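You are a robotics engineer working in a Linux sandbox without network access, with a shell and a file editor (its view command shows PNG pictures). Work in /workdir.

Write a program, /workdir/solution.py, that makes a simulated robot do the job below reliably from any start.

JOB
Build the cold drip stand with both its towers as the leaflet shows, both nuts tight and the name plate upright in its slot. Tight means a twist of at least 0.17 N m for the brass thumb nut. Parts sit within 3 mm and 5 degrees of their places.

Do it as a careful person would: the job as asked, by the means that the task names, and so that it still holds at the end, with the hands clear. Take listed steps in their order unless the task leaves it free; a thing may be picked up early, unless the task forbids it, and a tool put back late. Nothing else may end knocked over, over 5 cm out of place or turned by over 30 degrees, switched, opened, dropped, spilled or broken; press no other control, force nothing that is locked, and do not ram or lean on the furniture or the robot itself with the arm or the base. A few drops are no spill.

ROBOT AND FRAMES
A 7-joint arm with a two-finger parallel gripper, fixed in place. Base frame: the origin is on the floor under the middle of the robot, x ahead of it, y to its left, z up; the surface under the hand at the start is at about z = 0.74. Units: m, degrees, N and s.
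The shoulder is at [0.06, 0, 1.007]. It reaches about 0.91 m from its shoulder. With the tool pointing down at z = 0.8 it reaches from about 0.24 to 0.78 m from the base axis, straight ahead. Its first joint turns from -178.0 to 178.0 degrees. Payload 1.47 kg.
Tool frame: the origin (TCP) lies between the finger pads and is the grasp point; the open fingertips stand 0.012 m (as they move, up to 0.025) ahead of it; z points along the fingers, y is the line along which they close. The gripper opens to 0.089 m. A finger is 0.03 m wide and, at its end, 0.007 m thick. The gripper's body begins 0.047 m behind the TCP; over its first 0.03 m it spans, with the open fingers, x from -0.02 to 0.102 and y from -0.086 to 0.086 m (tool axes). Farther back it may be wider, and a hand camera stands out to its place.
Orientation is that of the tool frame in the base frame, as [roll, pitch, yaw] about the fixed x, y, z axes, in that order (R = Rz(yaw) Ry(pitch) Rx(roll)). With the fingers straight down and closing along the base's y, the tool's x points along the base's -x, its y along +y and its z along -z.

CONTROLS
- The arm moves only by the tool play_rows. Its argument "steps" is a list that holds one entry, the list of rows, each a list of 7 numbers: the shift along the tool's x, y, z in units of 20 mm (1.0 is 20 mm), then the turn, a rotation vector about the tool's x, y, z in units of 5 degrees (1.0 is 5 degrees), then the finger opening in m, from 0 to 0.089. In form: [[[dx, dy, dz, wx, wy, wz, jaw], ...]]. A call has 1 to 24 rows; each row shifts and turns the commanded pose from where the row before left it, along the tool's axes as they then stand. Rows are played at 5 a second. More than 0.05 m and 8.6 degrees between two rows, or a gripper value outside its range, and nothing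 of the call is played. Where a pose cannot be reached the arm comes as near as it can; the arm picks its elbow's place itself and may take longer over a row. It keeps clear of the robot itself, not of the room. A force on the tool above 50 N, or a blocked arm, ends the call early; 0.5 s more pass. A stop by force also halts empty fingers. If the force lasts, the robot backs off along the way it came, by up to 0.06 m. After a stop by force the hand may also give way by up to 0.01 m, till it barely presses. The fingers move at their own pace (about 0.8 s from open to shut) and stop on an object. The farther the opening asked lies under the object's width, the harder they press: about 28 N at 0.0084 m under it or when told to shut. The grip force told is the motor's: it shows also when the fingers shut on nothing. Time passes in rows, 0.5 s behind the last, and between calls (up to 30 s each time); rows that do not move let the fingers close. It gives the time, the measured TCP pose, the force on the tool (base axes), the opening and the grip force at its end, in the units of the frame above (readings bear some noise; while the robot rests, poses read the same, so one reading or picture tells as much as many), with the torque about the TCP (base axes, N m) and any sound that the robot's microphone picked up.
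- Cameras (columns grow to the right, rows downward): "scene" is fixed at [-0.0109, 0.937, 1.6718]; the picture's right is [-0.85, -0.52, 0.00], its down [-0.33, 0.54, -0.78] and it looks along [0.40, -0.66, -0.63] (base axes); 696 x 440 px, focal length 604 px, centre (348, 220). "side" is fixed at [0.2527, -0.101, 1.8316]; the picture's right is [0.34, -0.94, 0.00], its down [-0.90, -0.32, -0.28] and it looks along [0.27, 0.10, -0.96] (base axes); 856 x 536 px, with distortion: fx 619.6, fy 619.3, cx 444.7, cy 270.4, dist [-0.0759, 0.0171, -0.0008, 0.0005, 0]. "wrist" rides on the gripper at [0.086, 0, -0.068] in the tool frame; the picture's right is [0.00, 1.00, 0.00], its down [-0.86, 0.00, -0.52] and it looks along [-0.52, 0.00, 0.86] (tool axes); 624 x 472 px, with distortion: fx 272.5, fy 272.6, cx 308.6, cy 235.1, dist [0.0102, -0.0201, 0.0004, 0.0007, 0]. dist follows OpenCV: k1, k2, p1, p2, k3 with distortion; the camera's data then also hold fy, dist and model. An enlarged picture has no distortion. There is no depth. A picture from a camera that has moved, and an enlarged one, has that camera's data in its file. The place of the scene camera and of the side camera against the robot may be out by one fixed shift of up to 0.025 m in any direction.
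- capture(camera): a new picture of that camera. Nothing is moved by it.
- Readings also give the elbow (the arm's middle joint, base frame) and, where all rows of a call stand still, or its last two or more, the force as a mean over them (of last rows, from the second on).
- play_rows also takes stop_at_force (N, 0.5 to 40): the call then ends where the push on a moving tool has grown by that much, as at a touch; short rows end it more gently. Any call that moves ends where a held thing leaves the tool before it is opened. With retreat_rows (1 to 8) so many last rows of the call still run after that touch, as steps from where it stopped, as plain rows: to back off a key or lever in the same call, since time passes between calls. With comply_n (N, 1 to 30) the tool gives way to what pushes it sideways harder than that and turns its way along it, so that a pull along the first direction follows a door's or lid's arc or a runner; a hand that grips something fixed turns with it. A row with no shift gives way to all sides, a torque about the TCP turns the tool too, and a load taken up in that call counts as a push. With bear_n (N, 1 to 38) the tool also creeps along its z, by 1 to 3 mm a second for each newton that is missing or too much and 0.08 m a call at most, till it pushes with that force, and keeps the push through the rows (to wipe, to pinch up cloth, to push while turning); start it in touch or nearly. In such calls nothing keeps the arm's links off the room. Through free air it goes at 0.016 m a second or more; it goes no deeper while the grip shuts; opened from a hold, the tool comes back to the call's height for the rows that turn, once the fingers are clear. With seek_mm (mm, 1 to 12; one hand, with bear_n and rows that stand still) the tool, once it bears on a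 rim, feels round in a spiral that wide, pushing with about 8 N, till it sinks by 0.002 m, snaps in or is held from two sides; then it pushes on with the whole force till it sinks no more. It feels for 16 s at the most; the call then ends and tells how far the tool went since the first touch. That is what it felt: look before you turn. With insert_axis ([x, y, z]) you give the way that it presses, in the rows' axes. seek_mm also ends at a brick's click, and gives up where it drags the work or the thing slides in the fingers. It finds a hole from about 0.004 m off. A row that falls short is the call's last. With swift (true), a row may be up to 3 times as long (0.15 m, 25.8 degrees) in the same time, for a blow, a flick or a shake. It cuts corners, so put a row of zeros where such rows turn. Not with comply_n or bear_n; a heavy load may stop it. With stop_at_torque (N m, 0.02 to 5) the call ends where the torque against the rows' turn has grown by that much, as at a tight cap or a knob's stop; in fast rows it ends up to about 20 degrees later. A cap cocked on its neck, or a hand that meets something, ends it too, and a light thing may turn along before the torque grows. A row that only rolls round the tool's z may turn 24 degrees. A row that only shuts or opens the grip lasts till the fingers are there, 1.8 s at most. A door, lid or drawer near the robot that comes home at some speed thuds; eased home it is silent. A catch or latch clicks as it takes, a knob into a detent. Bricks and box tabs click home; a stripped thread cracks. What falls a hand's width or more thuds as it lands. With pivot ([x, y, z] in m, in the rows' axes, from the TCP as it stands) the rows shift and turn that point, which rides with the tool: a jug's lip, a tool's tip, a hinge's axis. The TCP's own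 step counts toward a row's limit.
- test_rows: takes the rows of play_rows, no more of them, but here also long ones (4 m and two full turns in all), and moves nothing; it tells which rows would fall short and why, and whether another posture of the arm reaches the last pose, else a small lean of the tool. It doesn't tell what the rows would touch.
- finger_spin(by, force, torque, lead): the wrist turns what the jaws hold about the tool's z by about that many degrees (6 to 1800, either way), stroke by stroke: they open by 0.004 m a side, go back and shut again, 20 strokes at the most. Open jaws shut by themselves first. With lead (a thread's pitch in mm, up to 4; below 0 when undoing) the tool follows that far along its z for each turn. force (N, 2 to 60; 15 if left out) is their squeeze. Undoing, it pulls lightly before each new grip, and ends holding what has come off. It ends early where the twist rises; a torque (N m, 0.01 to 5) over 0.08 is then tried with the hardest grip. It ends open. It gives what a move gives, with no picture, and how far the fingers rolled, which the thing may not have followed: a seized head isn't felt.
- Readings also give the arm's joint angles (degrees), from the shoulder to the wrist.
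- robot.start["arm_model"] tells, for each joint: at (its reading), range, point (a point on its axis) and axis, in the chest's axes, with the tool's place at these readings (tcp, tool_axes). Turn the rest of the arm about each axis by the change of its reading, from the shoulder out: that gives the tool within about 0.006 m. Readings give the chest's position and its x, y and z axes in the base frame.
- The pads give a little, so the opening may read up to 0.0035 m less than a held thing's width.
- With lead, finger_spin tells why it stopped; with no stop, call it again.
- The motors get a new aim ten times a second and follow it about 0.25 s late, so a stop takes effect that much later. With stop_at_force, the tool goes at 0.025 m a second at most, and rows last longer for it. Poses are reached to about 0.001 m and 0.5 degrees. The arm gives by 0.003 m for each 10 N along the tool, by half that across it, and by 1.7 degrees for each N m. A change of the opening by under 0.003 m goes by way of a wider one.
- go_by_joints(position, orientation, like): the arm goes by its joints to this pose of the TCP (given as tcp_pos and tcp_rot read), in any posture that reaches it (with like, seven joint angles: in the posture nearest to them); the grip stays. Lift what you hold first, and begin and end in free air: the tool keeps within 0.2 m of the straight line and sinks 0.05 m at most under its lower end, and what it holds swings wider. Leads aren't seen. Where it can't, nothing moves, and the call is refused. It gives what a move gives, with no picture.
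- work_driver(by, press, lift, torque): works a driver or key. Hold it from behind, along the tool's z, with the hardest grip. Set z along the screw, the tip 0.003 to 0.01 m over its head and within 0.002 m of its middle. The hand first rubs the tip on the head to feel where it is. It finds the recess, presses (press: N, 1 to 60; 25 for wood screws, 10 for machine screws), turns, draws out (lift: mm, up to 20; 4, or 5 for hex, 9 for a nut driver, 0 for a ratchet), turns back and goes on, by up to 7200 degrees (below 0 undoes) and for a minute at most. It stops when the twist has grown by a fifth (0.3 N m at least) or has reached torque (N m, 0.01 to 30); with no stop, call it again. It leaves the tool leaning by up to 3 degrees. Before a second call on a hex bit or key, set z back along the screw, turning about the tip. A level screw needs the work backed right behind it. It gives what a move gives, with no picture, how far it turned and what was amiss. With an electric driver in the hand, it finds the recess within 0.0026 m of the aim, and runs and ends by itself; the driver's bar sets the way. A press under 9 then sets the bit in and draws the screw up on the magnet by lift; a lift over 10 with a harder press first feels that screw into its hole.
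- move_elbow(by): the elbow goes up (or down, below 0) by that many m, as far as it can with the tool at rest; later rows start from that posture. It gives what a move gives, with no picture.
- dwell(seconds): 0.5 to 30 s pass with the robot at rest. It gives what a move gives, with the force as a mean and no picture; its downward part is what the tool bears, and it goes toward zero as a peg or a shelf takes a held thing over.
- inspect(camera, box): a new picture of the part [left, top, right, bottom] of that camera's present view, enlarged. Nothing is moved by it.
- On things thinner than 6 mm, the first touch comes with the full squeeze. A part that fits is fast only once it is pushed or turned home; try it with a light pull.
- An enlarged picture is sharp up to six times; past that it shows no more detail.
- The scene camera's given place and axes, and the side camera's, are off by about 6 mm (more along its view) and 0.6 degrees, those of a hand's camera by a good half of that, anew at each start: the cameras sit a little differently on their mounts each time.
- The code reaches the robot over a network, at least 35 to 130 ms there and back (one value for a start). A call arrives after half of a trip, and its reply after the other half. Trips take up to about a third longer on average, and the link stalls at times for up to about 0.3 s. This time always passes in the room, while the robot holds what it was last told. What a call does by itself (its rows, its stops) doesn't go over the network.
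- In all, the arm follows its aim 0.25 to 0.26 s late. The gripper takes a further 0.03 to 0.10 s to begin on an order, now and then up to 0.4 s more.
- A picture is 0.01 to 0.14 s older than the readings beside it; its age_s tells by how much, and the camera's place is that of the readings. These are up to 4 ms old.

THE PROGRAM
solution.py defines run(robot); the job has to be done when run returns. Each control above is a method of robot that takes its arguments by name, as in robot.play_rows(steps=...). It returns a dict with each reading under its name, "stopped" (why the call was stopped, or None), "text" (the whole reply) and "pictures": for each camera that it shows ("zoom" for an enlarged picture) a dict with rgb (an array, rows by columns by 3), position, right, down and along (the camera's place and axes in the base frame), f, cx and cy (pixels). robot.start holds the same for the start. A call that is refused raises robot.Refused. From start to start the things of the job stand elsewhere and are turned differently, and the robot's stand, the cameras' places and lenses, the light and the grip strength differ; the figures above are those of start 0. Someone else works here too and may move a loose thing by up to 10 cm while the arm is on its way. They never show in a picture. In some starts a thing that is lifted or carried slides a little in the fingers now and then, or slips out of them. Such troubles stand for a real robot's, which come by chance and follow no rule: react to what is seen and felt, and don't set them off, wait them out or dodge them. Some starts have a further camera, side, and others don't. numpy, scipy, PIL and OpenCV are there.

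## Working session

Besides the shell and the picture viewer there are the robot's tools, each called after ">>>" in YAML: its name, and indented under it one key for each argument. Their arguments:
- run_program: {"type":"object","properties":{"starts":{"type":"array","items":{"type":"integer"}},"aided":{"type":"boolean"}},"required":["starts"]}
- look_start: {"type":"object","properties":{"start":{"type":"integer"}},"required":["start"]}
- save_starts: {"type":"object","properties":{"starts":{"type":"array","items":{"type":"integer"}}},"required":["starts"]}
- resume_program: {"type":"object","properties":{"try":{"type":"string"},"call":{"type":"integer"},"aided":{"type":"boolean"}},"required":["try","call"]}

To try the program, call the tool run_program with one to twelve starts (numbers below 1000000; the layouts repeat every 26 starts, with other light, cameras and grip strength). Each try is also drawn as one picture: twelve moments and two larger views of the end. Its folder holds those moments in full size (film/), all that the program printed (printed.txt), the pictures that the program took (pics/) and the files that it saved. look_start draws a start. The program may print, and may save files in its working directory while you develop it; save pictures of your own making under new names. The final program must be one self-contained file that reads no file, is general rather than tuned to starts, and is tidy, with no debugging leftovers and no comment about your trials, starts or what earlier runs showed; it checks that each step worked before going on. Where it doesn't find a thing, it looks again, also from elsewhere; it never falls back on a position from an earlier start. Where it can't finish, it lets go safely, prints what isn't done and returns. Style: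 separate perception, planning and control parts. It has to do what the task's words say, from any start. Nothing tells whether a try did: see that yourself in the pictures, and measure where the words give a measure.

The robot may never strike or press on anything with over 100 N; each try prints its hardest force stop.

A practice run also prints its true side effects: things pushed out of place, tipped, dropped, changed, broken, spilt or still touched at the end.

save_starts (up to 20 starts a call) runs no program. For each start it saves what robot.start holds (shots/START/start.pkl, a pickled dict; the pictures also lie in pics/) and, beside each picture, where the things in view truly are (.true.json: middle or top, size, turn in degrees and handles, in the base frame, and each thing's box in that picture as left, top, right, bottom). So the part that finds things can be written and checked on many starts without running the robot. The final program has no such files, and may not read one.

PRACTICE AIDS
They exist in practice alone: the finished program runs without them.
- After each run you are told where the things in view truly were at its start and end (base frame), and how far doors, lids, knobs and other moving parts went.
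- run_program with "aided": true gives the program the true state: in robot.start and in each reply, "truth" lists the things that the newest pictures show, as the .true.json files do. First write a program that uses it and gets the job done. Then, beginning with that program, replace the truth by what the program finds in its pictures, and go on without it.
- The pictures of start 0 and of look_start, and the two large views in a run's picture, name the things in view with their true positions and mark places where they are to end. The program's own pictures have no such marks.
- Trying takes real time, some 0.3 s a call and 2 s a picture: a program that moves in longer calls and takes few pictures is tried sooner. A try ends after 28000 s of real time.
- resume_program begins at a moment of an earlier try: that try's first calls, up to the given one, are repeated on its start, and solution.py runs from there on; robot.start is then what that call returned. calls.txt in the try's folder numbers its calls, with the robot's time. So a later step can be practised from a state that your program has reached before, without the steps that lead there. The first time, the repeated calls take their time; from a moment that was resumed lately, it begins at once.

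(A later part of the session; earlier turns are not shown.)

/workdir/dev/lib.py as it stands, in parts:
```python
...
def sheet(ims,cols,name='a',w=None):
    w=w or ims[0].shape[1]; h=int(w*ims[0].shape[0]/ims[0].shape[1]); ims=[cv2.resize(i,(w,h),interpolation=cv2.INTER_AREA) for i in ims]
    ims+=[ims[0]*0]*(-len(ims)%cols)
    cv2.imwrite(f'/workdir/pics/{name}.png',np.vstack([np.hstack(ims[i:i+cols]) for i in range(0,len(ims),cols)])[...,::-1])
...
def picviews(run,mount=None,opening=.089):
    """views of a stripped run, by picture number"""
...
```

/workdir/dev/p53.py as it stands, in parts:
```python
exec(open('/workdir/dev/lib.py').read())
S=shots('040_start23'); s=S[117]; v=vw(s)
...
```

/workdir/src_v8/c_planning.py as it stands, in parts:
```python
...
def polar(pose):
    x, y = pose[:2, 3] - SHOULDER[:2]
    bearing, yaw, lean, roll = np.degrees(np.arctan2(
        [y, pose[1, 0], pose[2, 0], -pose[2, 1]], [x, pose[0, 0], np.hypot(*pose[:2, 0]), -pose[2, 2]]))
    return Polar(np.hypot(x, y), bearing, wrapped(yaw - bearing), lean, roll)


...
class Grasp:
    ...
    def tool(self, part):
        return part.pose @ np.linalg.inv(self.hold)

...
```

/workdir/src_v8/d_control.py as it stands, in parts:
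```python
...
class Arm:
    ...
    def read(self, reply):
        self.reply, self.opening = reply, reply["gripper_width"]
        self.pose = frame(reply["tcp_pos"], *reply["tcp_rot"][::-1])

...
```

>>> run_program:
  starts: [145,154,155,156,157,158,159,160,161,162,163,164]

```text
start 145: the program ran to its end; ended at 1367 s after 677 calls; force stops 0; side effects: none; picture: runs/041_start145/film.png
truly, at the start (base frame, m): amber carafe middle [0.025, 0.549, 0.777], turned -56.0 degrees; wooden column middle [0.365, 0.608, 0.788], turned 51.0 degrees; clear brew glass middle [0.259, 0.446, 0.774], turned 135.0 degrees; steel filter basket middle [0.259, 0.705, 0.762], turned -146.0 degrees; white spreader disc middle [0.235, 0.234, 0.748], turned -161.0 degrees; black drip valve middle [0.121, 0.514, 0.754], turned 20.0 degrees; blue water tank middle [0.486, 0.48, 0.769], turned -149.0 degrees; wooden tank lid middle [0.152, 0.394, 0.752], turned -100.0 degrees; amber carafe middle [0.698, 0.202, 0.777], turned -147.0 degrees; wooden column middle [0.786, 0.063, 0.788], turned -173.0 degrees; clear brew glass middle [0.92, 0.045, 0.774], turned -155.0 degrees; steel filter basket middle [0.523, 0.095, 0.762], turned 49.0 degrees; white spreader disc middle [0.442, 0.038, 0.748], turned -121.0 degrees; black drip valve middle [0.574, -0.094, 0.754], turned -76.0 degrees; blue water tank middle [0.726, 0.02, 0.769], turned -23.0 degrees; wooden tank lid middle [0.632, 0.062, 0.752], turned 136.0 degrees
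truly, at the end (base frame, m): amber carafe middle [0.522, 0.278, 0.801], turned -122.0 degrees; wooden column middle [0.415, 0.384, 0.812], turned 22.0 degrees; clear brew glass middle [0.461, 0.339, 0.886], turned 33.0 degrees; steel filter basket middle [0.523, 0.278, 0.906], turned 94.0 degrees; white spreader disc middle [0.461, 0.339, 0.916], turned 169.0 degrees; black drip valve middle [0.461, 0.339, 0.935], turned -30.0 degrees; blue water tank middle [0.462, 0.338, 0.971], turned -162.0 degrees; wooden tank lid middle [0.462, 0.339, 1.005], turned -150.0 degrees; amber carafe middle [0.462, 0.337, 0.801], turned -119.0 degrees; wooden column middle [0.568, 0.231, 0.812], turned 158.0 degrees; clear brew glass middle [0.522, 0.278, 0.886], turned 156.0 degrees; steel filter basket middle [0.462, 0.339, 0.906], turned 97.0 degrees; white spreader disc middle [0.522, 0.277, 0.916], turned -90.0 degrees; black drip valve middle [0.522, 0.278, 0.935], turned -26.0 degrees; blue water tank middle [0.522, 0.277, 0.971], turned 17.0 degrees; wooden tank lid middle [0.522, 0.277, 1.005], turned 166.0 degrees
Looking again: the carafe slipped out of the fingers.
Looking again: the carafe slipped out of the fingers.
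Looking again: the filter basket isn't where it was.
The stand is built.

start 154: the program ran to its end; ended at 903 s after 432 calls; force stops 0; side effects: none; picture: runs/041_start154/film.png
truly, at the start (base frame, m): amber carafe middle [0.697, 0.324, 0.777], turned 88.0 degrees; wooden column middle [0.413, 0.223, 0.788], turned 11.0 degrees; clear brew glass middle [0.592, 0.174, 0.774], turned -32.0 degrees; steel filter basket middle [0.391, -0.097, 0.762], turned 89.0 degrees; white spreader disc middle [0.332, 0.27, 0.748], turned 92.0 degrees; black drip valve middle [0.316, 0.143, 0.754], turned 20.0 degrees; blue water tank middle [0.584, 0.063, 0.769], turned -97.0 degrees; wooden tank lid middle [0.381, 0.044, 0.752], turned -112.0 degrees; amber carafe middle [0.5, -0.565, 0.777], turned 107.0 degrees; wooden column middle [0.475, -0.452, 0.788], turned 153.0 degrees; clear brew glass middle [0.672, -0.399, 0.774], turned 162.0 degrees; steel filter basket middle [0.521, -0.336, 0.762], turned -84.0 degrees; white spreader disc middle [0.539, -0.426, 0.748], turned -167.0 degrees; black drip valve middle [0.388, -0.42, 0.754], turned 99.0 degrees; blue water tank middle [0.4, -0.321, 0.769], turned -106.0 degrees; wooden tank lid middle [0.283, -0.341, 0.752], turned -117.0 degrees
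truly, at the end (base frame, m): amber carafe middle [0.517, -0.087, 0.801], turned -32.0 degrees; wooden column middle [0.516, -0.022, 0.812], turned -39.0 degrees; clear brew glass middle [0.517, -0.088, 0.886], turned 19.0 degrees; steel filter basket middle [0.518, -0.087, 0.906], turned 139.0 degrees; white spreader disc middle [0.517, -0.173, 0.916], turned 34.0 degrees; black drip valve middle [0.517, -0.087, 0.935], turned -32.0 degrees; blue water tank middle [0.516, -0.087, 0.971], turned -98.0 degrees; wooden tank lid middle [0.517, -0.087, 1.005], turned -144.0 degrees; amber carafe middle [0.517, -0.173, 0.801], turned -113.0 degrees; wooden column middle [0.517, -0.238, 0.812], turned -157.0 degrees; clear brew glass middle [0.518, -0.174, 0.886], turned 101.0 degrees; steel filter basket middle [0.518, -0.174, 0.906], turned -84.0 degrees; white spreader disc middle [0.518, -0.087, 0.916], turned -146.0 degrees; black drip valve middle [0.517, -0.174, 0.935], turned 139.0 degrees; blue water tank middle [0.518, -0.174, 0.971], turned -76.0 degrees; wooden tank lid middle [0.517, -0.173, 1.005], turned -67.0 degrees
The stand is built.

start 155: the program ran to its end; ended at 994 s after 481 calls; force stops 0; side effects: none; picture: runs/041_start155/film.png
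truly, at the start (base frame, m): amber carafe middle [0.621, 0.221, 0.777], turned 154.0 degrees; wooden column middle [0.575, 0.304, 0.788], turned -136.0 degrees; clear brew glass middle [0.415, 0.428, 0.774], turned -41.0 degrees; steel filter basket middle [0.318, 0.487, 0.762], turned 135.0 degrees; white spreader disc middle [0.505, 0.549, 0.748], turned -147.0 degrees; black drip valve middle [0.662, 0.372, 0.754], turned -159.0 degrees; blue water tank middle [0.408, 0.334, 0.769], turned 171.0 degrees; wooden tank lid middle [0.557, 0.42, 0.752], turned -92.0 degrees; amber carafe middle [0.317, -0.153, 0.777], turned 70.0 degrees; wooden column middle [0.675, -0.259, 0.788], turned -13.0 degrees; clear brew glass middle [0.645, -0.081, 0.774], turned 152.0 degrees; steel filter basket middle [0.346, -0.291, 0.762], turned 168.0 degrees; white spreader disc middle [0.421, -0.178, 0.748], turned 6.0 degrees; black drip valve middle [0.349, -0.059, 0.754], turned 41.0 degrees; blue water tank middle [0.502, -0.236, 0.769], turned -72.0 degrees; wooden tank lid middle [0.602, -0.267, 0.752], turned 131.0 degrees
truly, at the end (base frame, m): amber carafe middle [0.517, 0.113, 0.801], turned -32.0 degrees; wooden column middle [0.516, 0.178, 0.812], turned -157.0 degrees; clear brew glass middle [0.517, 0.028, 0.886], turned -81.0 degrees; steel filter basket middle [0.518, 0.028, 0.906], turned 19.0 degrees; white spreader disc middle [0.517, 0.028, 0.916], turned 171.0 degrees; black drip valve middle [0.518, 0.028, 0.935], turned -180.0 degrees; blue water tank middle [0.517, 0.113, 0.971], turned 131.0 degrees; wooden tank lid middle [0.517, 0.114, 1.005], turned -128.0 degrees; amber carafe middle [0.517, 0.028, 0.801], turned -60.0 degrees; wooden column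 middle [0.517, -0.037, 0.812], turned 22.0 degrees; clear brew glass middle [0.517, 0.114, 0.886], turned -168.0 degrees; steel filter basket middle [0.518, 0.114, 0.906], turned -142.0 degrees; white spreader disc middle [0.518, 0.114, 0.916], turned -8.0 degrees; black drip valve middle [0.517, 0.114, 0.935], turned 62.0 degrees; blue water tank middle [0.518, 0.027, 0.971], turned -32.0 degrees; wooden tank lid middle [0.517, 0.028, 1.005], turned 171.0 degrees
Looking again: the filter basket slipped out of the fingers.
The stand is built.

start 156: the program ran to its end; ended at 959 s after 466 calls; force stops 0; side effects: none; picture: runs/041_start156/film.png
truly, at the start (base frame, m): amber carafe middle [0.526, 0.249, 0.777], turned 93.0 degrees; wooden column middle [0.36, 0.401, 0.788], turned -54.0 degrees; clear brew glass middle [0.472, 0.342, 0.774], turned -94.0 degrees; steel filter basket middle [0.646, 0.209, 0.762], turned 23.0 degrees; white spreader disc middle [0.67, 0.357, 0.748], turned 82.0 degrees; black drip valve middle [0.49, 0.459, 0.754], turned -98.0 degrees; blue water tank middle [0.286, 0.305, 0.769], turned -129.0 degrees; wooden tank lid middle [0.677, 0.452, 0.752], turned 40.0 degrees; amber carafe middle [0.72, -0.318, 0.777], turned -60.0 degrees; wooden column middle [0.614, 0.102, 0.788], turned 71.0 degrees; clear brew glass middle [0.522, -0.197, 0.774], turned -138.0 degrees; steel filter basket middle [0.37, -0.404, 0.762], turned -166.0 degrees; white spreader disc middle [0.536, -0.292, 0.748], turned -97.0 degrees; black drip valve middle [0.413, -0.2, 0.754], turned -94.0 degrees; blue water tank middle [0.576, -0.436, 0.769], turned -118.0 degrees; wooden tank lid middle [0.403, -0.294, 0.752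], turned -18.0 degrees
truly, at the end (base frame, m): amber carafe middle [0.517, 0.063, 0.801], turned -107.0 degrees; wooden column middle [0.517, -0.088, 0.812], turned -94.0 degrees; clear brew glass middle [0.516, -0.022, 0.886], turned -126.0 degrees; steel filter basket middle [0.517, 0.063, 0.906], turned 3.0 degrees; white spreader disc middle [0.517, 0.062, 0.916], turned 56.0 degrees; black drip valve middle [0.517, -0.023, 0.935], turned -139.0 degrees; blue water tank middle [0.516, 0.063, 0.971], turned 170.0 degrees; wooden tank lid middle [0.517, -0.023, 1.005], turned 91.0 degrees; amber carafe middle [0.517, -0.023, 0.801], turned 57.0 degrees; wooden column middle [0.516, 0.128, 0.812], turned 68.0 degrees; clear brew glass middle [0.516, 0.063, 0.886], turned -169.0 degrees; steel filter basket middle [0.517, -0.023, 0.906], turned -104.0 degrees; white spreader disc middle [0.517, -0.024, 0.916], turned -56.0 degrees; black drip valve middle [0.517, 0.063, 0.935], turned -84.0 degrees; blue water tank middle [0.517, -0.023, 0.971], turned -68.0 degrees; wooden tank lid middle [0.517, 0.063, 1.005], turned 22.0 degrees
Looking again: the filter basket slipped out of the fingers.
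The stand is built.

start 157: the program ran to its end; ended at 885 s after 427 calls; force stops 0; side effects: none; picture: runs/041_start157/film.png
truly, at the start (base frame, m): amber carafe middle [0.471, 0.584, 0.777], turned -70.0 degrees; wooden column middle [0.37, 0.368, 0.788], turned -58.0 degrees; clear brew glass middle [0.481, 0.264, 0.774], turned -56.0 degrees; steel filter basket middle [0.287, 0.362, 0.762], turned 163.0 degrees; white spreader disc middle [0.558, 0.422, 0.748], turned 23.0 degrees; black drip valve middle [0.455, 0.36, 0.754], turned -171.0 degrees; blue water tank middle [0.695, 0.494, 0.769], turned -5.0 degrees; wooden tank lid middle [0.636, 0.247, 0.752], turned 86.0 degrees; amber carafe middle [0.718, -0.217, 0.777], turned 133.0 degrees; wooden column middle [0.395, -0.042, 0.788], turned -50.0 degrees; clear brew glass middle [0.64, -0.326, 0.774], turned -97.0 degrees; steel filter basket middle [0.587, -0.147, 0.762], turned 33.0 degrees; white spreader disc middle [0.307, -0.264, 0.748], turned -59.0 degrees; black drip valve middle [0.289, -0.097, 0.754], turned 160.0 degrees; blue water tank middle [0.472, -0.42, 0.769], turned -92.0 degrees; wooden tank lid middle [0.563, -0.254, 0.752], turned 176.0 degrees
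truly, at the end (base frame, m): amber carafe middle [0.517, 0.028, 0.801], turned -31.0 degrees; wooden column middle [0.516, 0.178, 0.812], turned -113.0 degrees; clear brew glass middle [0.517, 0.114, 0.886], turned -56.0 degrees; steel filter basket middle [0.517, 0.028, 0.906], turned 124.0 degrees; white spreader disc middle [0.519, 0.113, 0.916], turned -14.0 degrees; black drip valve middle [0.517, 0.114, 0.935], turned 149.0 degrees; blue water tank middle [0.518, 0.027, 0.971], turned 44.0 degrees; wooden tank lid middle [0.517, 0.114, 1.005], turned 65.0 degrees; amber carafe middle [0.516, 0.113, 0.801], turned 143.0 degrees; wooden column middle [0.516, -0.037, 0.812], turned -23.0 degrees; clear brew glass middle [0.517, 0.028, 0.886], turned -57.0 degrees; steel filter basket middle [0.518, 0.114, 0.906], turned 53.0 degrees; white spreader disc middle [0.517, 0.027, 0.916], turned 0.0 degrees; black drip valve middle [0.517, 0.028, 0.935], turned -160.0 degrees; blue water tank middle [0.518, 0.114, 0.971], turned -42.0 degrees; wooden tank lid middle [0.517, 0.027, 1.005], turned -144.0 degrees
The stand is built.

start 158: the program ran to its end; ended at 988 s after 485 calls; force stops 0; side effects: none; picture: runs/041_start158/film.png
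truly, at the start (base frame, m): amber carafe middle [0.159, 0.426, 0.777], turned 153.0 degrees; wooden column middle [0.353, 0.772, 0.788], turned 90.0 degrees; clear brew glass middle [0.276, 0.824, 0.774], turned -16.0 degrees; steel filter basket middle [0.108, 0.538, 0.762], turned 20.0 degrees; white spreader disc middle [0.019, 0.634, 0.748], turned -92.0 degrees; black drip valve middle [0.231, 0.569, 0.754], turned -1.0 degrees; blue water tank middle [0.101, 0.703, 0.769], turned 100.0 degrees; wooden tank lid middle [0.376, 0.59, 0.752], turned -123.0 degrees; amber carafe middle [0.61, 0.335, 0.777], turned 0.0 degrees; wooden column middle [0.456, 0.181, 0.788], turned -55.0 degrees; clear brew glass middle [0.376, 0.255, 0.774], turned -146.0 degrees; steel filter basket middle [0.74, 0.04, 0.762], turned -21.0 degrees; white spreader disc middle [0.508, 0.005, 0.748], turned -74.0 degrees; black drip valve middle [0.631, 0.105, 0.754], turned 20.0 degrees; blue water tank middle [0.48, 0.101, 0.769], turned -141.0 degrees; wooden tank lid middle [0.783, 0.288, 0.752], turned 34.0 degrees
truly, at the end (base frame, m): amber carafe middle [0.357, 0.446, 0.801], turned 124.0 degrees; wooden column middle [0.463, 0.339, 0.812], turned 12.0 degrees; clear brew glass middle [0.418, 0.385, 0.886], turned -35.0 degrees; steel filter basket middle [0.357, 0.446, 0.906], turned -19.0 degrees; white spreader disc middle [0.357, 0.447, 0.916], turned -145.0 degrees; black drip valve middle [0.357, 0.446, 0.935], turned -51.0 degrees; blue water tank middle [0.357, 0.445, 0.971], turned 60.0 degrees; wooden tank lid middle [0.357, 0.446, 1.005], turned -133.0 degrees; amber carafe middle [0.418, 0.385, 0.801], turned -159.0 degrees; wooden column middle [0.311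, 0.492, 0.812], turned -33.0 degrees; clear brew glass middle [0.357, 0.445, 0.886], turned -86.0 degrees; steel filter basket middle [0.418, 0.386, 0.906], turned 29.0 degrees; white spreader disc middle [0.419, 0.386, 0.916], turned -11.0 degrees; black drip valve middle [0.418, 0.385, 0.935], turned 71.0 degrees; blue water tank middle [0.418, 0.385, 0.971], turned -101.0 degrees; wooden tank lid middle [0.418, 0.385, 1.005], turned 144.0 degrees
The stand is built.

start 159: the program ran to its end; ended at 923 s after 463 calls; force stops 0; side effects: none; picture: runs/041_start159/film.png
truly, at the start (base frame, m): amber carafe middle [0.253, 0.382, 0.777], turned 116.0 degrees; wooden column middle [0.452, 0.516, 0.788], turned 149.0 degrees; clear brew glass middle [0.366, 0.555, 0.774], turned -108.0 degrees; steel filter basket middle [0.172, 0.436, 0.762], turned 31.0 degrees; white spreader disc middle [0.501, 0.457, 0.748], turned 45.0 degrees; black drip valve middle [0.062, 0.604, 0.754], turned 9.0 degrees; blue water tank middle [0.201, 0.545, 0.769], turned 47.0 degrees; wooden tank lid middle [0.353, 0.721, 0.752], turned 35.0 degrees; amber carafe middle [0.618, 0.17, 0.777], turned -31.0 degrees; wooden column middle [0.605, 0.353, 0.788], turned -33.0 degrees; clear brew glass middle [0.894, 0.234, 0.774], turned 161.0 degrees; steel filter basket middle [0.667, 0.07, 0.762], turned 32.0 degrees; white spreader disc middle [0.347, 0.266, 0.748], turned -4.0 degrees; black drip valve middle [0.465, 0.055, 0.754], turned 48.0 degrees; blue water tank middle [0.723, 0.148, 0.769], turned 46.0 degrees; wooden tank lid middle [0.611, -0.037, 0.752], turned -163.0 degrees
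truly, at the end (base frame, m): amber carafe middle [0.463, 0.339, 0.801], turned -94.0 degrees; wooden column middle [0.416, 0.386, 0.812], turned 128.0 degrees; clear brew glass middle [0.462, 0.34, 0.886], turned -58.0 degrees; steel filter basket middle [0.463, 0.34, 0.906], turned -10.0 degrees; white spreader disc middle [0.463, 0.339, 0.916], turned 44.0 degrees; black drip valve middle [0.524, 0.279, 0.935], turned -41.0 degrees; blue water tank middle [0.523, 0.279, 0.971], turned 6.0 degrees; wooden tank lid middle [0.523, 0.278, 1.005], turned -76.0 degrees; amber carafe middle [0.523, 0.279, 0.801], turned -171.0 degrees; wooden column middle [0.569, 0.233, 0.812], turned -23.0 degrees; clear brew glass middle [0.523, 0.279, 0.886], turned -179.0 degrees; steel filter basket middle [0.524, 0.279, 0.906], turned 62.0 degrees; white spreader disc middle [0.525, 0.278, 0.916], turned -8.0 degrees; black drip valve middle [0.463, 0.34, 0.935], turned 68.0 degrees; blue water tank middle [0.463, 0.339, 0.971], turned 66.0 degrees; wooden tank lid middle [0.463, 0.339, 1.005], turned -124.0 degrees
The stand is built.

start 160: the program ran to its end; ended at 1176 s after 589 calls; force stops 0; side effects: none; picture: runs/041_start160/film.png
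truly, at the start (base frame, m): amber carafe middle [0.286, 0.654, 0.777], turned -145.0 degrees; wooden column middle [0.133, 0.673, 0.788], turned 31.0 degrees; clear brew glass middle [0.433, 0.514, 0.774], turned -6.0 degrees; steel filter basket middle [0.2, 0.472, 0.762], turned -140.0 degrees; white spreader disc middle [0.143, 0.563, 0.748], turned 161.0 degrees; black drip valve middle [-0.042, 0.553, 0.754], turned 38.0 degrees; blue water tank middle [0.064, 0.484, 0.769], turned 38.0 degrees; wooden tank lid middle [0.133, 0.384, 0.752], turned 66.0 degrees; amber carafe middle [0.576, 0.372, 0.777], turned 140.0 degrees; wooden column middle [0.424, 0.175, 0.788], turned 116.0 degrees; clear brew glass middle [0.669, 0.227, 0.774], turned 46.0 degrees; steel filter basket middle [0.438, 0.046, 0.762], turned 125.0 degrees; white spreader disc middle [0.694, 0.014, 0.748], turned -35.0 degrees; black drip valve middle [0.571, 0.122, 0.754], turned -158.0 degrees; blue water tank middle [0.729, 0.308, 0.769], turned 55.0 degrees; wooden tank lid middle [0.742, 0.161, 0.752], turned 151.0 degrees
truly, at the end (base frame, m): amber carafe middle [0.452, 0.349, 0.801], turned 15.0 degrees; wooden column middle [0.498, 0.303, 0.812], turned 9.0 degrees; clear brew glass middle [0.392, 0.411, 0.886], turned 44.0 degrees; steel filter basket middle [0.393, 0.411, 0.906], turned -170.0 degrees; white spreader disc middle [0.393, 0.41, 0.916], turned 123.0 degrees; black drip valve middle [0.453, 0.35, 0.935], turned -12.0 degrees; blue water tank middle [0.392, 0.41, 0.971], turned -11.0 degrees; wooden tank lid middle [0.393, 0.41, 1.005], turned 30.0 degrees; amber carafe middle [0.392, 0.41, 0.801], turned -31.0 degrees; wooden column middle [0.346, 0.456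, 0.812], turned 136.0 degrees; clear brew glass middle [0.453, 0.35, 0.886], turned 79.0 degrees; steel filter basket middle [0.454, 0.35, 0.906], turned 170.0 degrees; white spreader disc middle [0.455, 0.35, 0.916], turned 11.0 degrees; black drip valve middle [0.393, 0.41, 0.935], turned -127.0 degrees; blue water tank middle [0.454, 0.349, 0.971], turned -12.0 degrees; wooden tank lid middle [0.453, 0.349, 1.005], turned -169.0 degrees
Looking again: the carafe isn't where it was.
Looking again: the shelf slipped out of the fingers.
Looking again: the shelf slipped out of the fingers.
Looking again: the filter basket slipped out of the fingers.
The stand is built.

start 161: the program ran to its end; ended at 993 s after 475 calls; force stops 0; side effects: none; picture: runs/041_start161/film.png
truly, at the start (base frame, m): amber carafe middle [0.348, 0.423, 0.777], turned -127.0 degrees; wooden column middle [0.212, 0.595, 0.788], turned -125.0 degrees; clear brew glass middle [0.179, 0.503, 0.774], turned -174.0 degrees; steel filter basket middle [0.303, 0.553, 0.762], turned -86.0 degrees; white spreader disc middle [0.273, 0.39, 0.748], turned -153.0 degrees; black drip valve middle [0.338, 0.678, 0.754], turned -116.0 degrees; blue water tank middle [0.515, 0.553, 0.769], turned -32.0 degrees; wooden tank lid middle [0.403, 0.521, 0.752], turned 140.0 degrees; amber carafe middle [0.765, 0.312, 0.777], turned 101.0 degrees; wooden column middle [0.473, 0.215, 0.788], turned -66.0 degrees; clear brew glass middle [0.797, 0.079, 0.774], turned 137.0 degrees; steel filter basket middle [0.389, 0.274, 0.762], turned -83.0 degrees; white spreader disc middle [0.575, 0.12, 0.748], turned -78.0 degrees; black drip valve middle [0.471, 0.1, 0.754], turned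 107.0 degrees; blue water tank middle [0.674, 0.191, 0.769], turned -150.0 degrees; wooden tank lid middle [0.781, -0.033, 0.752], turned -41.0 degrees
truly, at the end (base frame, m): amber carafe middle [0.498, 0.375, 0.801], turned -137.0 degrees; wooden column middle [0.604, 0.268, 0.812], turned -157.0 degrees; clear brew glass middle [0.498, 0.375, 0.886], turned -135.0 degrees; steel filter basket middle [0.559, 0.314, 0.906], turned -115.0 degrees; white spreader disc middle [0.498, 0.375, 0.916], turned 175.0 degrees; black drip valve middle [0.56, 0.314, 0.935], turned 134.0 degrees; blue water tank middle [0.559, 0.314, 0.971], turned -42.0 degrees; wooden tank lid middle [0.498, 0.375, 1.005], turned 110.0 degrees; amber carafe middle [0.559, 0.315, 0.801], turned -149.0 degrees; wooden column middle [0.452, 0.421, 0.812], turned -67.0 degrees; clear brew glass middle [0.559, 0.314, 0.886], turned 87.0 degrees; steel filter basket middle [0.499, 0.376, 0.906], turned -94.0 degrees; white spreader disc middle [0.56, 0.314, 0.916], turned -49.0 degrees; black drip valve middle [0.498, 0.376, 0.935], turned 126.0 degrees; blue water tank middle [0.498, 0.375, 0.971], turned -150.0 degrees; wooden tank lid middle [0.559, 0.314, 1.005], turned -80.0 degrees
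The stand is built.

start 162: the program ran to its end; ended at 991 s after 477 calls; force stops 0; side effects: none; picture: runs/041_start162/film.png
truly, at the start (base frame, m): amber carafe middle [0.28, 0.561, 0.777], turned 135.0 degrees; wooden column middle [0.195, 0.332, 0.788], turned -177.0 degrees; clear brew glass middle [0.309, 0.676, 0.774], turned -94.0 degrees; steel filter basket middle [0.275, 0.448, 0.762], turned -135.0 degrees; white spreader disc middle [0.1, 0.389, 0.748], turned -13.0 degrees; black drip valve middle [0.158, 0.651, 0.754], turned -155.0 degrees; blue water tank middle [0.19, 0.49, 0.769], turned -10.0 degrees; wooden tank lid middle [0.437, 0.532, 0.752], turned 119.0 degrees; amber carafe middle [0.659, 0.165, 0.777], turned 49.0 degrees; wooden column middle [0.733, -0.027, 0.788], turned -133.0 degrees; clear brew glass middle [0.725, 0.086, 0.774], turned 133.0 degrees; steel filter basket middle [0.505, 0.081, 0.762], turned 136.0 degrees; white spreader disc middle [0.413, 0.061, 0.748], turned -53.0 degrees; black drip valve middle [0.694, 0.274, 0.754], turned 59.0 degrees; blue water tank middle [0.651, -0.015, 0.769], turned -127.0 degrees; wooden tank lid middle [0.594, 0.061, 0.752], turned -39.0 degrees
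truly, at the end (base frame, m): amber carafe middle [0.427, 0.375, 0.801], turned -79.0 degrees; wooden column middle [0.38, 0.42, 0.812], turned 157.0 degrees; clear brew glass middle [0.488, 0.314, 0.886], turned 146.0 degrees; steel filter basket middle [0.427, 0.375, 0.906], turned -125.0 degrees; white spreader disc middle [0.488, 0.315, 0.916], turned -54.0 degrees; black drip valve middle [0.488, 0.314, 0.935], turned 166.0 degrees; blue water tank middle [0.427, 0.375, 0.971], turned -50.0 degrees; wooden tank lid middle [0.427, 0.374, 1.005], turned 102.0 degrees; amber carafe middle [0.487, 0.315, 0.801], turned -101.0 degrees; wooden column middle [0.534, 0.268, 0.812], turned -66.0 degrees; clear brew glass middle [0.426, 0.376, 0.886], turned -104.0 degrees; steel filter basket middle [0.488, 0.315, 0.906], turned 177.0 degrees; white spreader disc middle [0.428, 0.376, 0.916], turned -23.0 degrees; black drip valve middle [0.427, 0.376, 0.935], turned 69.0 degrees; blue water tank middle [0.488, 0.315, 0.971], turned -77.0 degrees; wooden tank lid middle [0.488, 0.314, 1.005], turned 1.0 degrees
Looking again: the brew glass isn't where it was.
The stand is built.

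start 163: the program ran to its end; ended at 972 s after 466 calls; force stops 0; side effects: none; picture: runs/041_start163/film.png
truly, at the start (base frame, m): amber carafe middle [0.452, 0.549, 0.777], turned 65.0 degrees; wooden column middle [0.184, 0.438, 0.788], turned 127.0 degrees; clear brew glass middle [0.054, 0.505, 0.774], turned 147.0 degrees; steel filter basket middle [0.191, 0.794, 0.762], turned 88.0 degrees; white spreader disc middle [0.258, 0.576, 0.748], turned -69.0 degrees; black drip valve middle [0.241, 0.38, 0.754], turned 36.0 degrees; blue water tank middle [0.157, 0.601, 0.769], turned -96.0 degrees; wooden tank lid middle [0.086, 0.72, 0.752], turned -135.0 degrees; amber carafe middle [0.633, 0.393, 0.777], turned -68.0 degrees; wooden column middle [0.766, 0.18, 0.788], turned 66.0 degrees; clear brew glass middle [0.681, 0.196, 0.774], turned 66.0 degrees; steel filter basket middle [0.552, 0.218, 0.762], turned 121.0 degrees; white spreader disc middle [0.578, 0.318, 0.748], turned 127.0 degrees; black drip valve middle [0.387, 0.128, 0.754], turned 76.0 degrees; blue water tank middle [0.791, 0.36, 0.769], turned -31.0 degrees; wooden tank lid middle [0.543, 0.012, 0.752], turned 79.0 degrees
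truly, at the end (base frame, m): amber carafe middle [0.357, 0.446, 0.801], turned -115.0 degrees; wooden column middle [0.311, 0.491, 0.812], turned 98.0 degrees; clear brew glass middle [0.357, 0.446, 0.886], turned -172.0 degrees; steel filter basket middle [0.418, 0.385, 0.906], turned 139.0 degrees; white spreader disc middle [0.357, 0.447, 0.916], turned -68.0 degrees; black drip valve middle [0.357, 0.445, 0.935], turned -23.0 degrees; blue water tank middle [0.357, 0.446, 0.971], turned -126.0 degrees; wooden tank lid middle [0.417, 0.385, 1.005], turned 96.0 degrees; amber carafe middle [0.417, 0.385, 0.801], turned 133.0 degrees; wooden column middle [0.463, 0.338, 0.812], turned 6.0 degrees; clear brew glass middle [0.417, 0.384, 0.886], turned 107.0 degrees; steel filter basket middle [0.357, 0.446, 0.906], turned 161.0 degrees; white spreader disc middle [0.417, 0.384, 0.916], turned 140.0 degrees; black drip valve middle [0.418, 0.385, 0.935], turned 106.0 degrees; blue water tank middle [0.418, 0.385, 0.971], turned 79.0 degrees; wooden tank lid middle [0.357, 0.445, 1.005], turned 129.0 degrees
The stand is built.

start 164: the program ran to its end; ended at 979 s after 504 calls; force stops 0; side effects: drip valve0 on the floor; drip tank1 on the floor; drip lid1 on the floor; picture: runs/041_start164/film.png
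truly, at the start (base frame, m): amber carafe middle [0.12, 0.386, 0.777], turned -95.0 degrees; wooden column middle [0.155, 0.471, 0.788], turned -27.0 degrees; clear brew glass middle [0.121, 0.708, 0.774], turned 31.0 degrees; steel filter basket middle [0.371, 0.568, 0.762], turned -59.0 degrees; white spreader disc middle [0.242, 0.579, 0.748], turned -150.0 degrees; black drip valve middle [0.121, 0.539, 0.754], turned 71.0 degrees; blue water tank middle [0.322, 0.664, 0.769], turned -101.0 degrees; wooden tank lid middle [0.338, 0.783, 0.752], turned 11.0 degrees; amber carafe middle [0.569, 0.405, 0.777], turned 47.0 degrees; wooden column middle [0.751, 0.362, 0.788], turned -164.0 degrees; clear brew glass middle [0.684, 0.193, 0.774], turned -77.0 degrees; steel filter basket middle [0.489, 0.478, 0.762], turned -111.0 degrees; white spreader disc middle [0.746, 0.275, 0.748], turned 80.0 degrees; black drip valve middle [0.539, 0.059, 0.754], turned -25.0 degrees; blue water tank middle [0.62, 0.273, 0.769], turned 53.0 degrees; wooden tank lid middle [0.468, 0.147, 0.752], turned -174.0 degrees
truly, at the end (base frame, m): amber carafe middle [0.452, 0.349, 0.801], turned -116.0 degrees; wooden column middle [0.345, 0.456, 0.812], turned -68.0 degrees; clear brew glass middle [0.454, 0.35, 0.886], turned -100.0 degrees; steel filter basket middle [0.453, 0.351, 0.906], turned -147.0 degrees; white spreader disc middle [0.392, 0.411, 0.916], turned 168.0 degrees; black drip valve middle [0.155, -0.607, 0.028], turned 85.0 degrees; blue water tank middle [0.452, 0.35, 0.971], turned 150.0 degrees; wooden tank lid middle [0.451, 0.35, 1.005], turned 57.0 degrees; amber carafe middle [0.392, 0.41, 0.801], turned -123.0 degrees; wooden column middle [0.498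, 0.303, 0.812], turned -114.0 degrees; clear brew glass middle [0.391, 0.412, 0.886], turned -127.0 degrees; steel filter basket middle [0.392, 0.412, 0.906], turned -171.0 degrees; white spreader disc middle [0.453, 0.352, 0.916], turned 11.0 degrees; black drip valve middle [0.453, 0.35, 0.935], turned 15.0 degrees; blue water tank middle [0.76, 0.126, 0.028], turned 60.0 degrees; wooden tank lid middle [0.014, -0.71, 0.028], turned -110.0 degrees
Looking again: the carafe isn't where it was.
The stand is built.
```

```bash
cd /workdir; ls runs/041_start164 runs/041_start164/film; ls runs/041_start164/pics | tail -8; tail -42 runs/041_start164/calls.txt | cut -c1-220
```

```text
runs/041_start164:
calls.txt
film
film.png
pics
printed.txt
solution.py

runs/041_start164/film:
00_0s.png
01_27s.png
02_67s.png
03_91s.png
04_117s.png
05_150s.png
06_203s.png
07_256s.png
08_366s.png
09_619s.png
10_807s.png
11_979s.png
516_zoom.json
516_zoom.png
529_zoom.json
529_zoom.png
535_zoom.json
535_zoom.png
547_zoom.json
547_zoom.png
463 920.4 s play_rows
464 921.1 s play_rows
465 922.7 s play_rows
466 923.8 s play_rows
467 925.0 s play_rows
468 925.0 s inspect
469 930.7 s play_rows
470 934.1 s play_rows
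471 934.1 s inspect
472 935.1 s play_rows
473 936.2 s play_rows
474 937.4 s play_rows
475 938.5 s play_rows
476 940.7 s play_rows
477 942.3 s play_rows
478 943.2 s play_rows
479 944.2 s play_rows
480 947.8 s play_rows
481 949.8 s go_by_joints
482 953.1 s play_rows
483 953.2 s inspect
484 954.1 s play_rows
485 955.3 s play_rows
486 956.5 s play_rows
487 957.6 s play_rows
488 961.5 s play_rows
489 961.5 s inspect
490 962.5 s play_rows
491 963.2 s play_rows
492 964.0 s play_rows
493 964.8 s play_rows
494 965.5 s play_rows
495 966.2 s play_rows
496 967.0 s play_rows
497 968.3 s play_rows
498 969.1 s play_rows
499 970.0 s play_rows
500 971.4 s play_rows
501 971.4 s inspect
502 972.4 s play_rows
503 975.3 s play_rows
504 978.7 s play_rows
```

View /workdir/runs/041_start164/film.png

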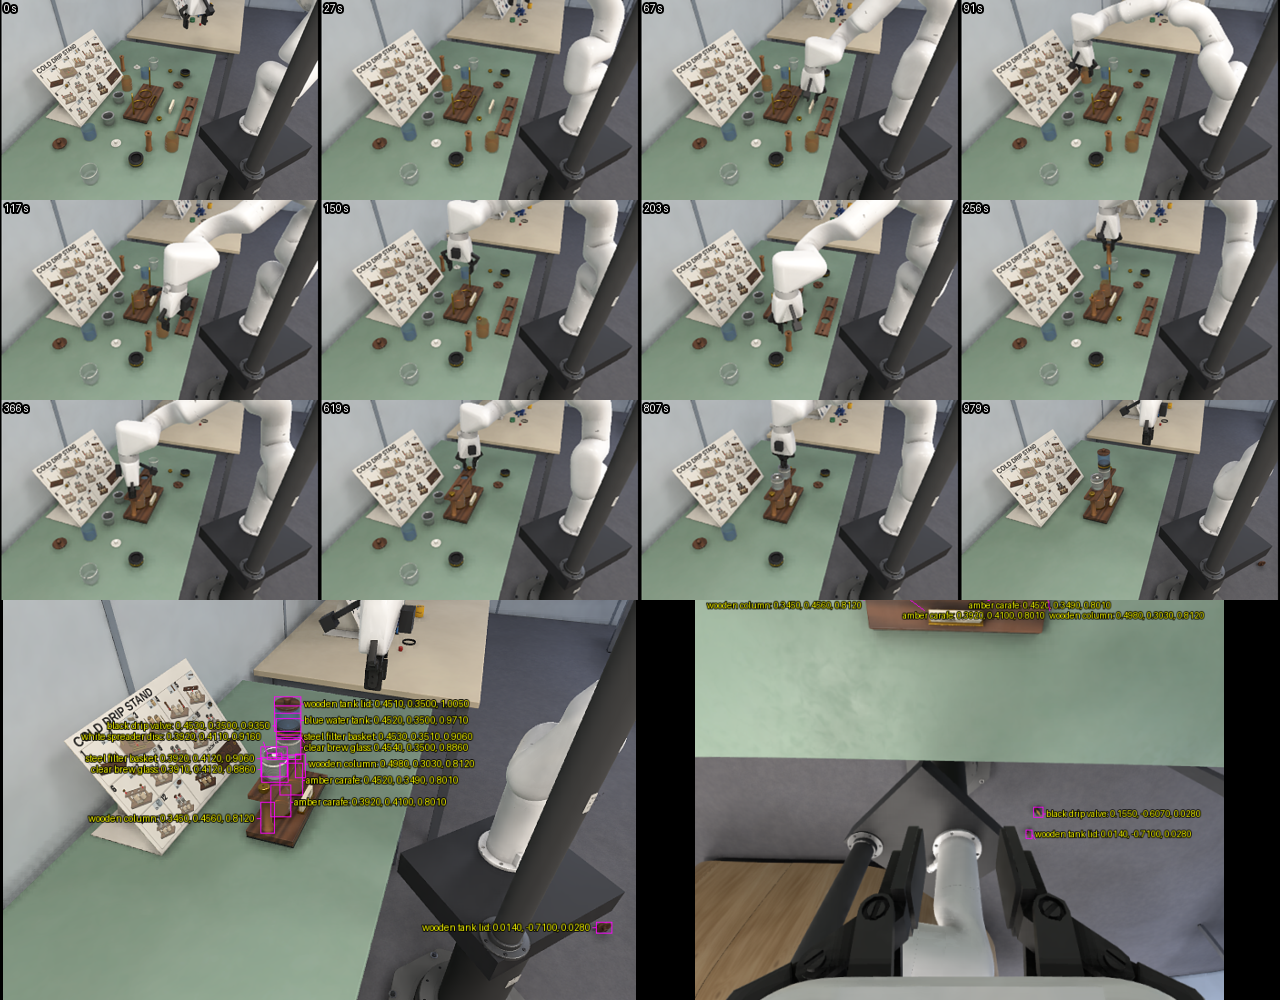

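```bash
cd /workdir; python3 - <<'E'
exec(open('/workdir/dev/lib.py').read())
V,nums,mount=picviews('041_start164')
ims=[]
for n in nums[-8:]:
    v=V[n]; im=v.rgb.copy(); cv2.putText(im,str(n),(8,30),0,1,(255,255,0),2); ims.append(im)
    print(n,(v.tool[:3,3]*1000).round(),np.array(polar(v.tool)))
sheet(ims,4,w=330)
E
cat runs/041_start164/pics/547_zoom.json; grep -n "inspect\|go_by" runs/041_start164/calls.txt | tail -12; for s in runs/041_*; do echo -n "$s $(grep -c go_by $s/calls.txt); "; done; grep -n "^def route" -B45 -A50 src/c_planning.py
```

```text
499 [ 453.  349. 1040.] [  0.53  41.64 -86.63  -0.51   0.2 ]
501 [468. 146. 811.] [  0.43  19.73 -84.66  -0.08  -0.27]
507 [ 392.  411. 1063.] [  0.53  51.1  -96.52  -0.07   0.12]
513 [ 392.  409. 1063.] [  0.53  50.93 -95.87  -0.53   0.04]
516 [338. 778. 815.] [ 0.83 70.36 15.15 38.2  -0.14]
529 [304. 641. 811.] [ 0.69 69.11 14.84  0.02  0.31]
535 [ 451.  351. 1063.] [ 0.53 41.9  93.28  0.39 -0.16]
547 [ 451.  351. 1063.] [ 0.52 41.91 93.25  0.39 -0.2 ]
{"position": [0.3898, 0.4108, 1.1325], "right": [0.7051, 0.7091, 0.0035], "down": [0.608, -0.6072, 0.5115], "along": [0.3648, -0.3585, -0.8592], "f": 470.4, "cx": 310.0, "cy": 190.4, "age_s": 0.035}426:426 872.5 s inspect
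436:436 886.9 s inspect
442:442 897.0 s inspect
454:454 907.1 s inspect
456:456 910.8 s inspect
462:462 919.4 s inspect
468:468 925.0 s inspect
471:471 934.1 s inspect
481:481 949.8 s go_by_joints
483:483 953.2 s inspect
489:489 961.5 s inspect
501:501 971.4 s inspect
runs/041_start145 6; runs/041_start154 3; runs/041_start155 7; runs/041_start156 3; runs/041_start157 2; runs/041_start158 4; runs/041_start159 6; runs/041_start160 9; runs/041_start161 3; runs/041_start162 5; runs/041_start163 4; runs/041_start164 5; 397-        stages = [Part(part.kind, shifted(part.pose, share * shift)) for share in spaced(0, 1, 0.25)]
398-        gaps, moved = [others.gap_round(stage) for stage in stages], stages[-1]
399-        if (scene.on_table(moved.points, 0.02).all() and min(gaps) > min(gaps[0], 0) - 0.001
400-                and best_grasp(others, moved, moving_grasps(moved))):
401-            touch = touch_for(room, part, shift)
402-            if touch is not None:
403-                return Drag(part, touch, shift)
404-    return None
405-
406-
407-def plan_access(scene, part):
408-    """A move of a part, else of a neighbour that keeps the hand from it, else a drag; None if there is none."""
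409-    neighbours = sorted(scene.without(part).loose, key=lambda other: other.gap_to(part.middle))[:8]
410-    groups = [[other] for other in neighbours] + [neighbours[:count] for count in range(2, len(neighbours) + 1)]
411-    blockers = (other for group in groups if best_grasp(scene.without(*group), part, moving_grasps(part))
412-                for other in group)
413-    moves = (plan_move(scene, other, part) for other in blockers)
414-    return plan_move(scene, part) or next(filter(None, moves), None) or plan_drag(scene, part)
415-
416-
417-def placement(scene, seat, hand, twist):
418-    """The tool pose that brings the held part to its seat, with the fingers closing across the stand."""
419-    beside = [part for part in scene.built_parts() if apart(part.pose, seat) > 0.001] + scene.loose
420-    room = Room(replace(scene, built=[], loose=beside))
421-
422-    def cost(tool):
423-        gap, way = room.gap(tool, Hand(hand.kind.width + RELEASE_PLAY)), polar(tool)
424-        return 400 * max(0.0, 0.012 - gap) + abs(way.twist - twist) / 120 + 9 * (abs(way.twist) > MOST_TWIST)
425-
426-    tool = np.linalg.inv(hand.hold)
427-    return min((seat @ frame(yaw=turn - yaw_of(tool)) @ tool for turn in (0, 180)), key=cost)
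428-
429-
430-def grasp_in_place(scene, part, twist):
431-    """The grasp of a part on the stand, as if it had just been put there."""
432-    hand = Hand(part.kind.width, part.kind, top_grasp(part.kind, 0).hold)
433-    return Grasp(np.linalg.inv(placement(scene.without(part), part.pose, hand, twist)) @ part.pose, hand.opening)
434-
435-
436-def travel_floor(scene, hand):
437-    """The height at which hand and held part pass over every loose part, wherever it is."""
438-    tallest = max([part.kind.height for part in scene.loose] + [CARAFE.height if hand.kind is None else 0])
439-    return TABLE_Z + tallest + TRAVEL_GAP
440-
441-
442:def route(room, start, goal, hand, floor):
443-    """Legs of poses from start to goal: up, round the shoulder over all that is in the way, and down.
444-
445-    Between the first leg and the last, hand and part stay above the floor. Without a room, that is all.
446-    """
447-    first, last = polar(start), polar(goal)
448-    change = Polar(*np.abs(np.subtract(last, first)))
449-    level = np.hypot(change.distance, np.radians(change.bearing) * max(first.distance, last.distance))
450-    count = int(max(level / 0.025, (change.bearing + change.twist) / 8, (change.lean + change.roll) / 4)) + 2
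451-    stations = [Polar(*values) for values in np.linspace(first, last, count)]
452-    needed = np.array([max(floor + hand.hang(station.at(0)), min(start[2, 3], goal[2, 3])) for station in stations])
453-    needed[0], needed[-1] = max(needed[0], start[2, 3]), max(needed[-1], goal[2, 3])
454-
455-    @cache
456-    def is_clear(index, z):
457-        return room is None or room.gap(drawn_in(stations[index], z), hand) >= TRAVEL_GAP
458-
459-    for _ in range(60):
460-        heights = ndimage.maximum_filter1d(needed, 3)
461-        heights = np.minimum(np.maximum.accumulate(heights), np.maximum.accumulate(heights[::-1])[::-1])
462-        heights = (heights - 0.03 * np.abs(np.arange(count)[:, None] - np.arange(count))).max(1)
463-        low = np.array([not is_clear(index, z) for index, z in enumerate(heights)])
464-        if not low.any():
465-            poses = [drawn_in(station, z) for station, z in zip(stations, heights)]
466-            return [start, poses[0]], poses, [poses[-1], goal]
467-        needed[low] = heights[low] + 0.01
468-    return None
469-
470-
471-def survey_poses(scene, offset):
472-    """Poses from which the hand camera sees the whole table, shifted along it by the offset."""
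473-    along = np.array([-1, -1 / 3, 1 / 3, 1]) * scene.table_size[0] / 3 + offset
474-    poses = []
475-    for spot in [(x, -0.18) for x in along] + [(x, 0.08) for x in along[::-1]]:
476-        distance, bearing = polar(scene.table @ frame((*spot, 0)))[:2]
477-        reachable = np.clip(distance, 0.42, 0.76)
478-        lean = 15 + np.degrees(np.arctan2(distance - reachable, 0.43))
479-        poses.append(Polar(reachable, bearing, 0, lean).at(TABLE_Z + 0.43) @ frame(-CAMERA_AT))
480-    return poses
481-
482-
483-def close_poses(scene, site):
484-    """Views of a site from three sides, from as low as the room allows even with the next part built in."""
485-    room = Room(replace(scene, built=scene.built + scene.left_to_do()[:1]))
486-    distance, bearing = polar(frame(site))[:2]
487-    poses = []
488-    for twist in (-90, 0, 90):
489-        choices = [drawn_in(Polar(max(distance, 0.27), bearing, twist), z) for z in TABLE_Z + spaced(0.20, 0.36, 0.02)]
490-        poses.append(next((pose for pose in choices if room.gap(pose, Hand(WIDEST)) > 0.04), choices[-1]))
491-    return poses
```

View /workdir/pics/a.png

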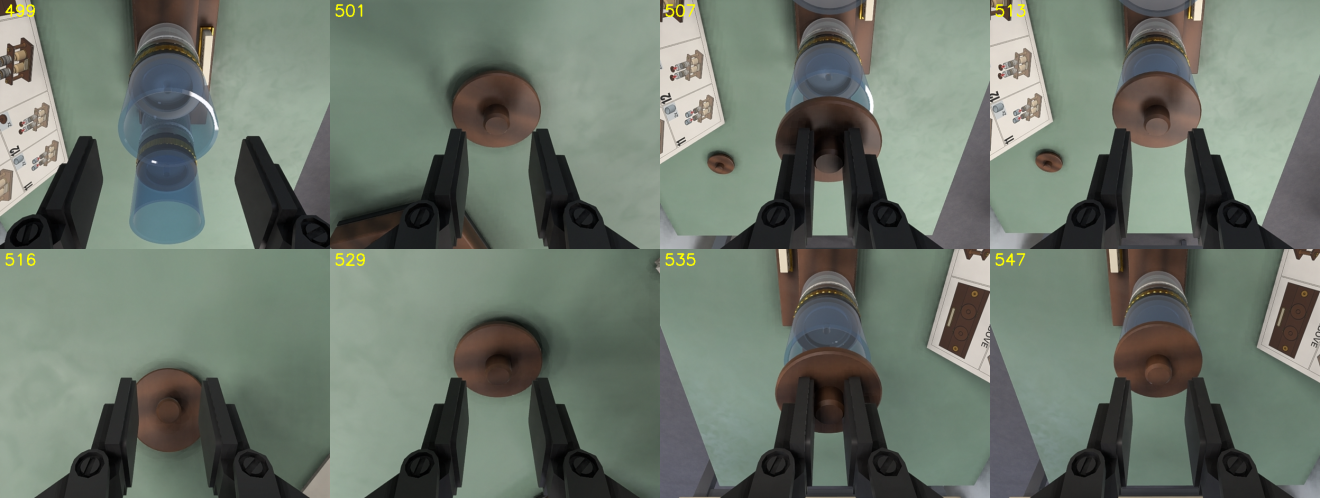

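```bash
cd /workdir; python3 - <<'E'
import re,glob
for f in sorted(glob.glob('runs/0[1-4]*/printed.txt')):
    L=open(f).read().split('\n')
    for i,l in enumerate(L):
        if l.startswith('  move') and 'tilt 0' in l:
            m=re.findall(r'\[([^\]]*)\]',l)
            try: a=[float(x) for x in m[1].split()]; b=[float(x) for x in m[2].split()]
            except: continue
            if abs(a[3])<10 or not re.search('runs/0(17|22|31|40)',f): continue
            js=[]
            for x in L[i+1:i+22]:
                g=re.search(r'^   (\w+) .*J3 (\S+) J5 (\S+) J6 (\S+)',x)
                if g: js.append((g[1],int(g[2]),int(g[3]),int(g[4])))
                if g and g[1]=='rise_over' : break
            js=js[:11]
            tr=[j for j in js if j[0]=='travel'][:2]
            print(f[5:16].strip('/p'),l.split()[2][:6],'r%.2f tw%.0f ln%.0f -> r%.2f db%.0f tw%.0f'%(a[0],a[2],a[3],b[0],b[1]-a[1],b[2]),'|',' '.join('%d/%d/%d'%j[1:] for j in tr),'| maxJ3',max(abs(j[1]) for j in js),'minJ6',min(j[3] for j in js))
E
```

```text
Traceback (most recent call last):
  File "<stdin>", line 17, in <module>
ValueError: max() iterable argument is empty
```

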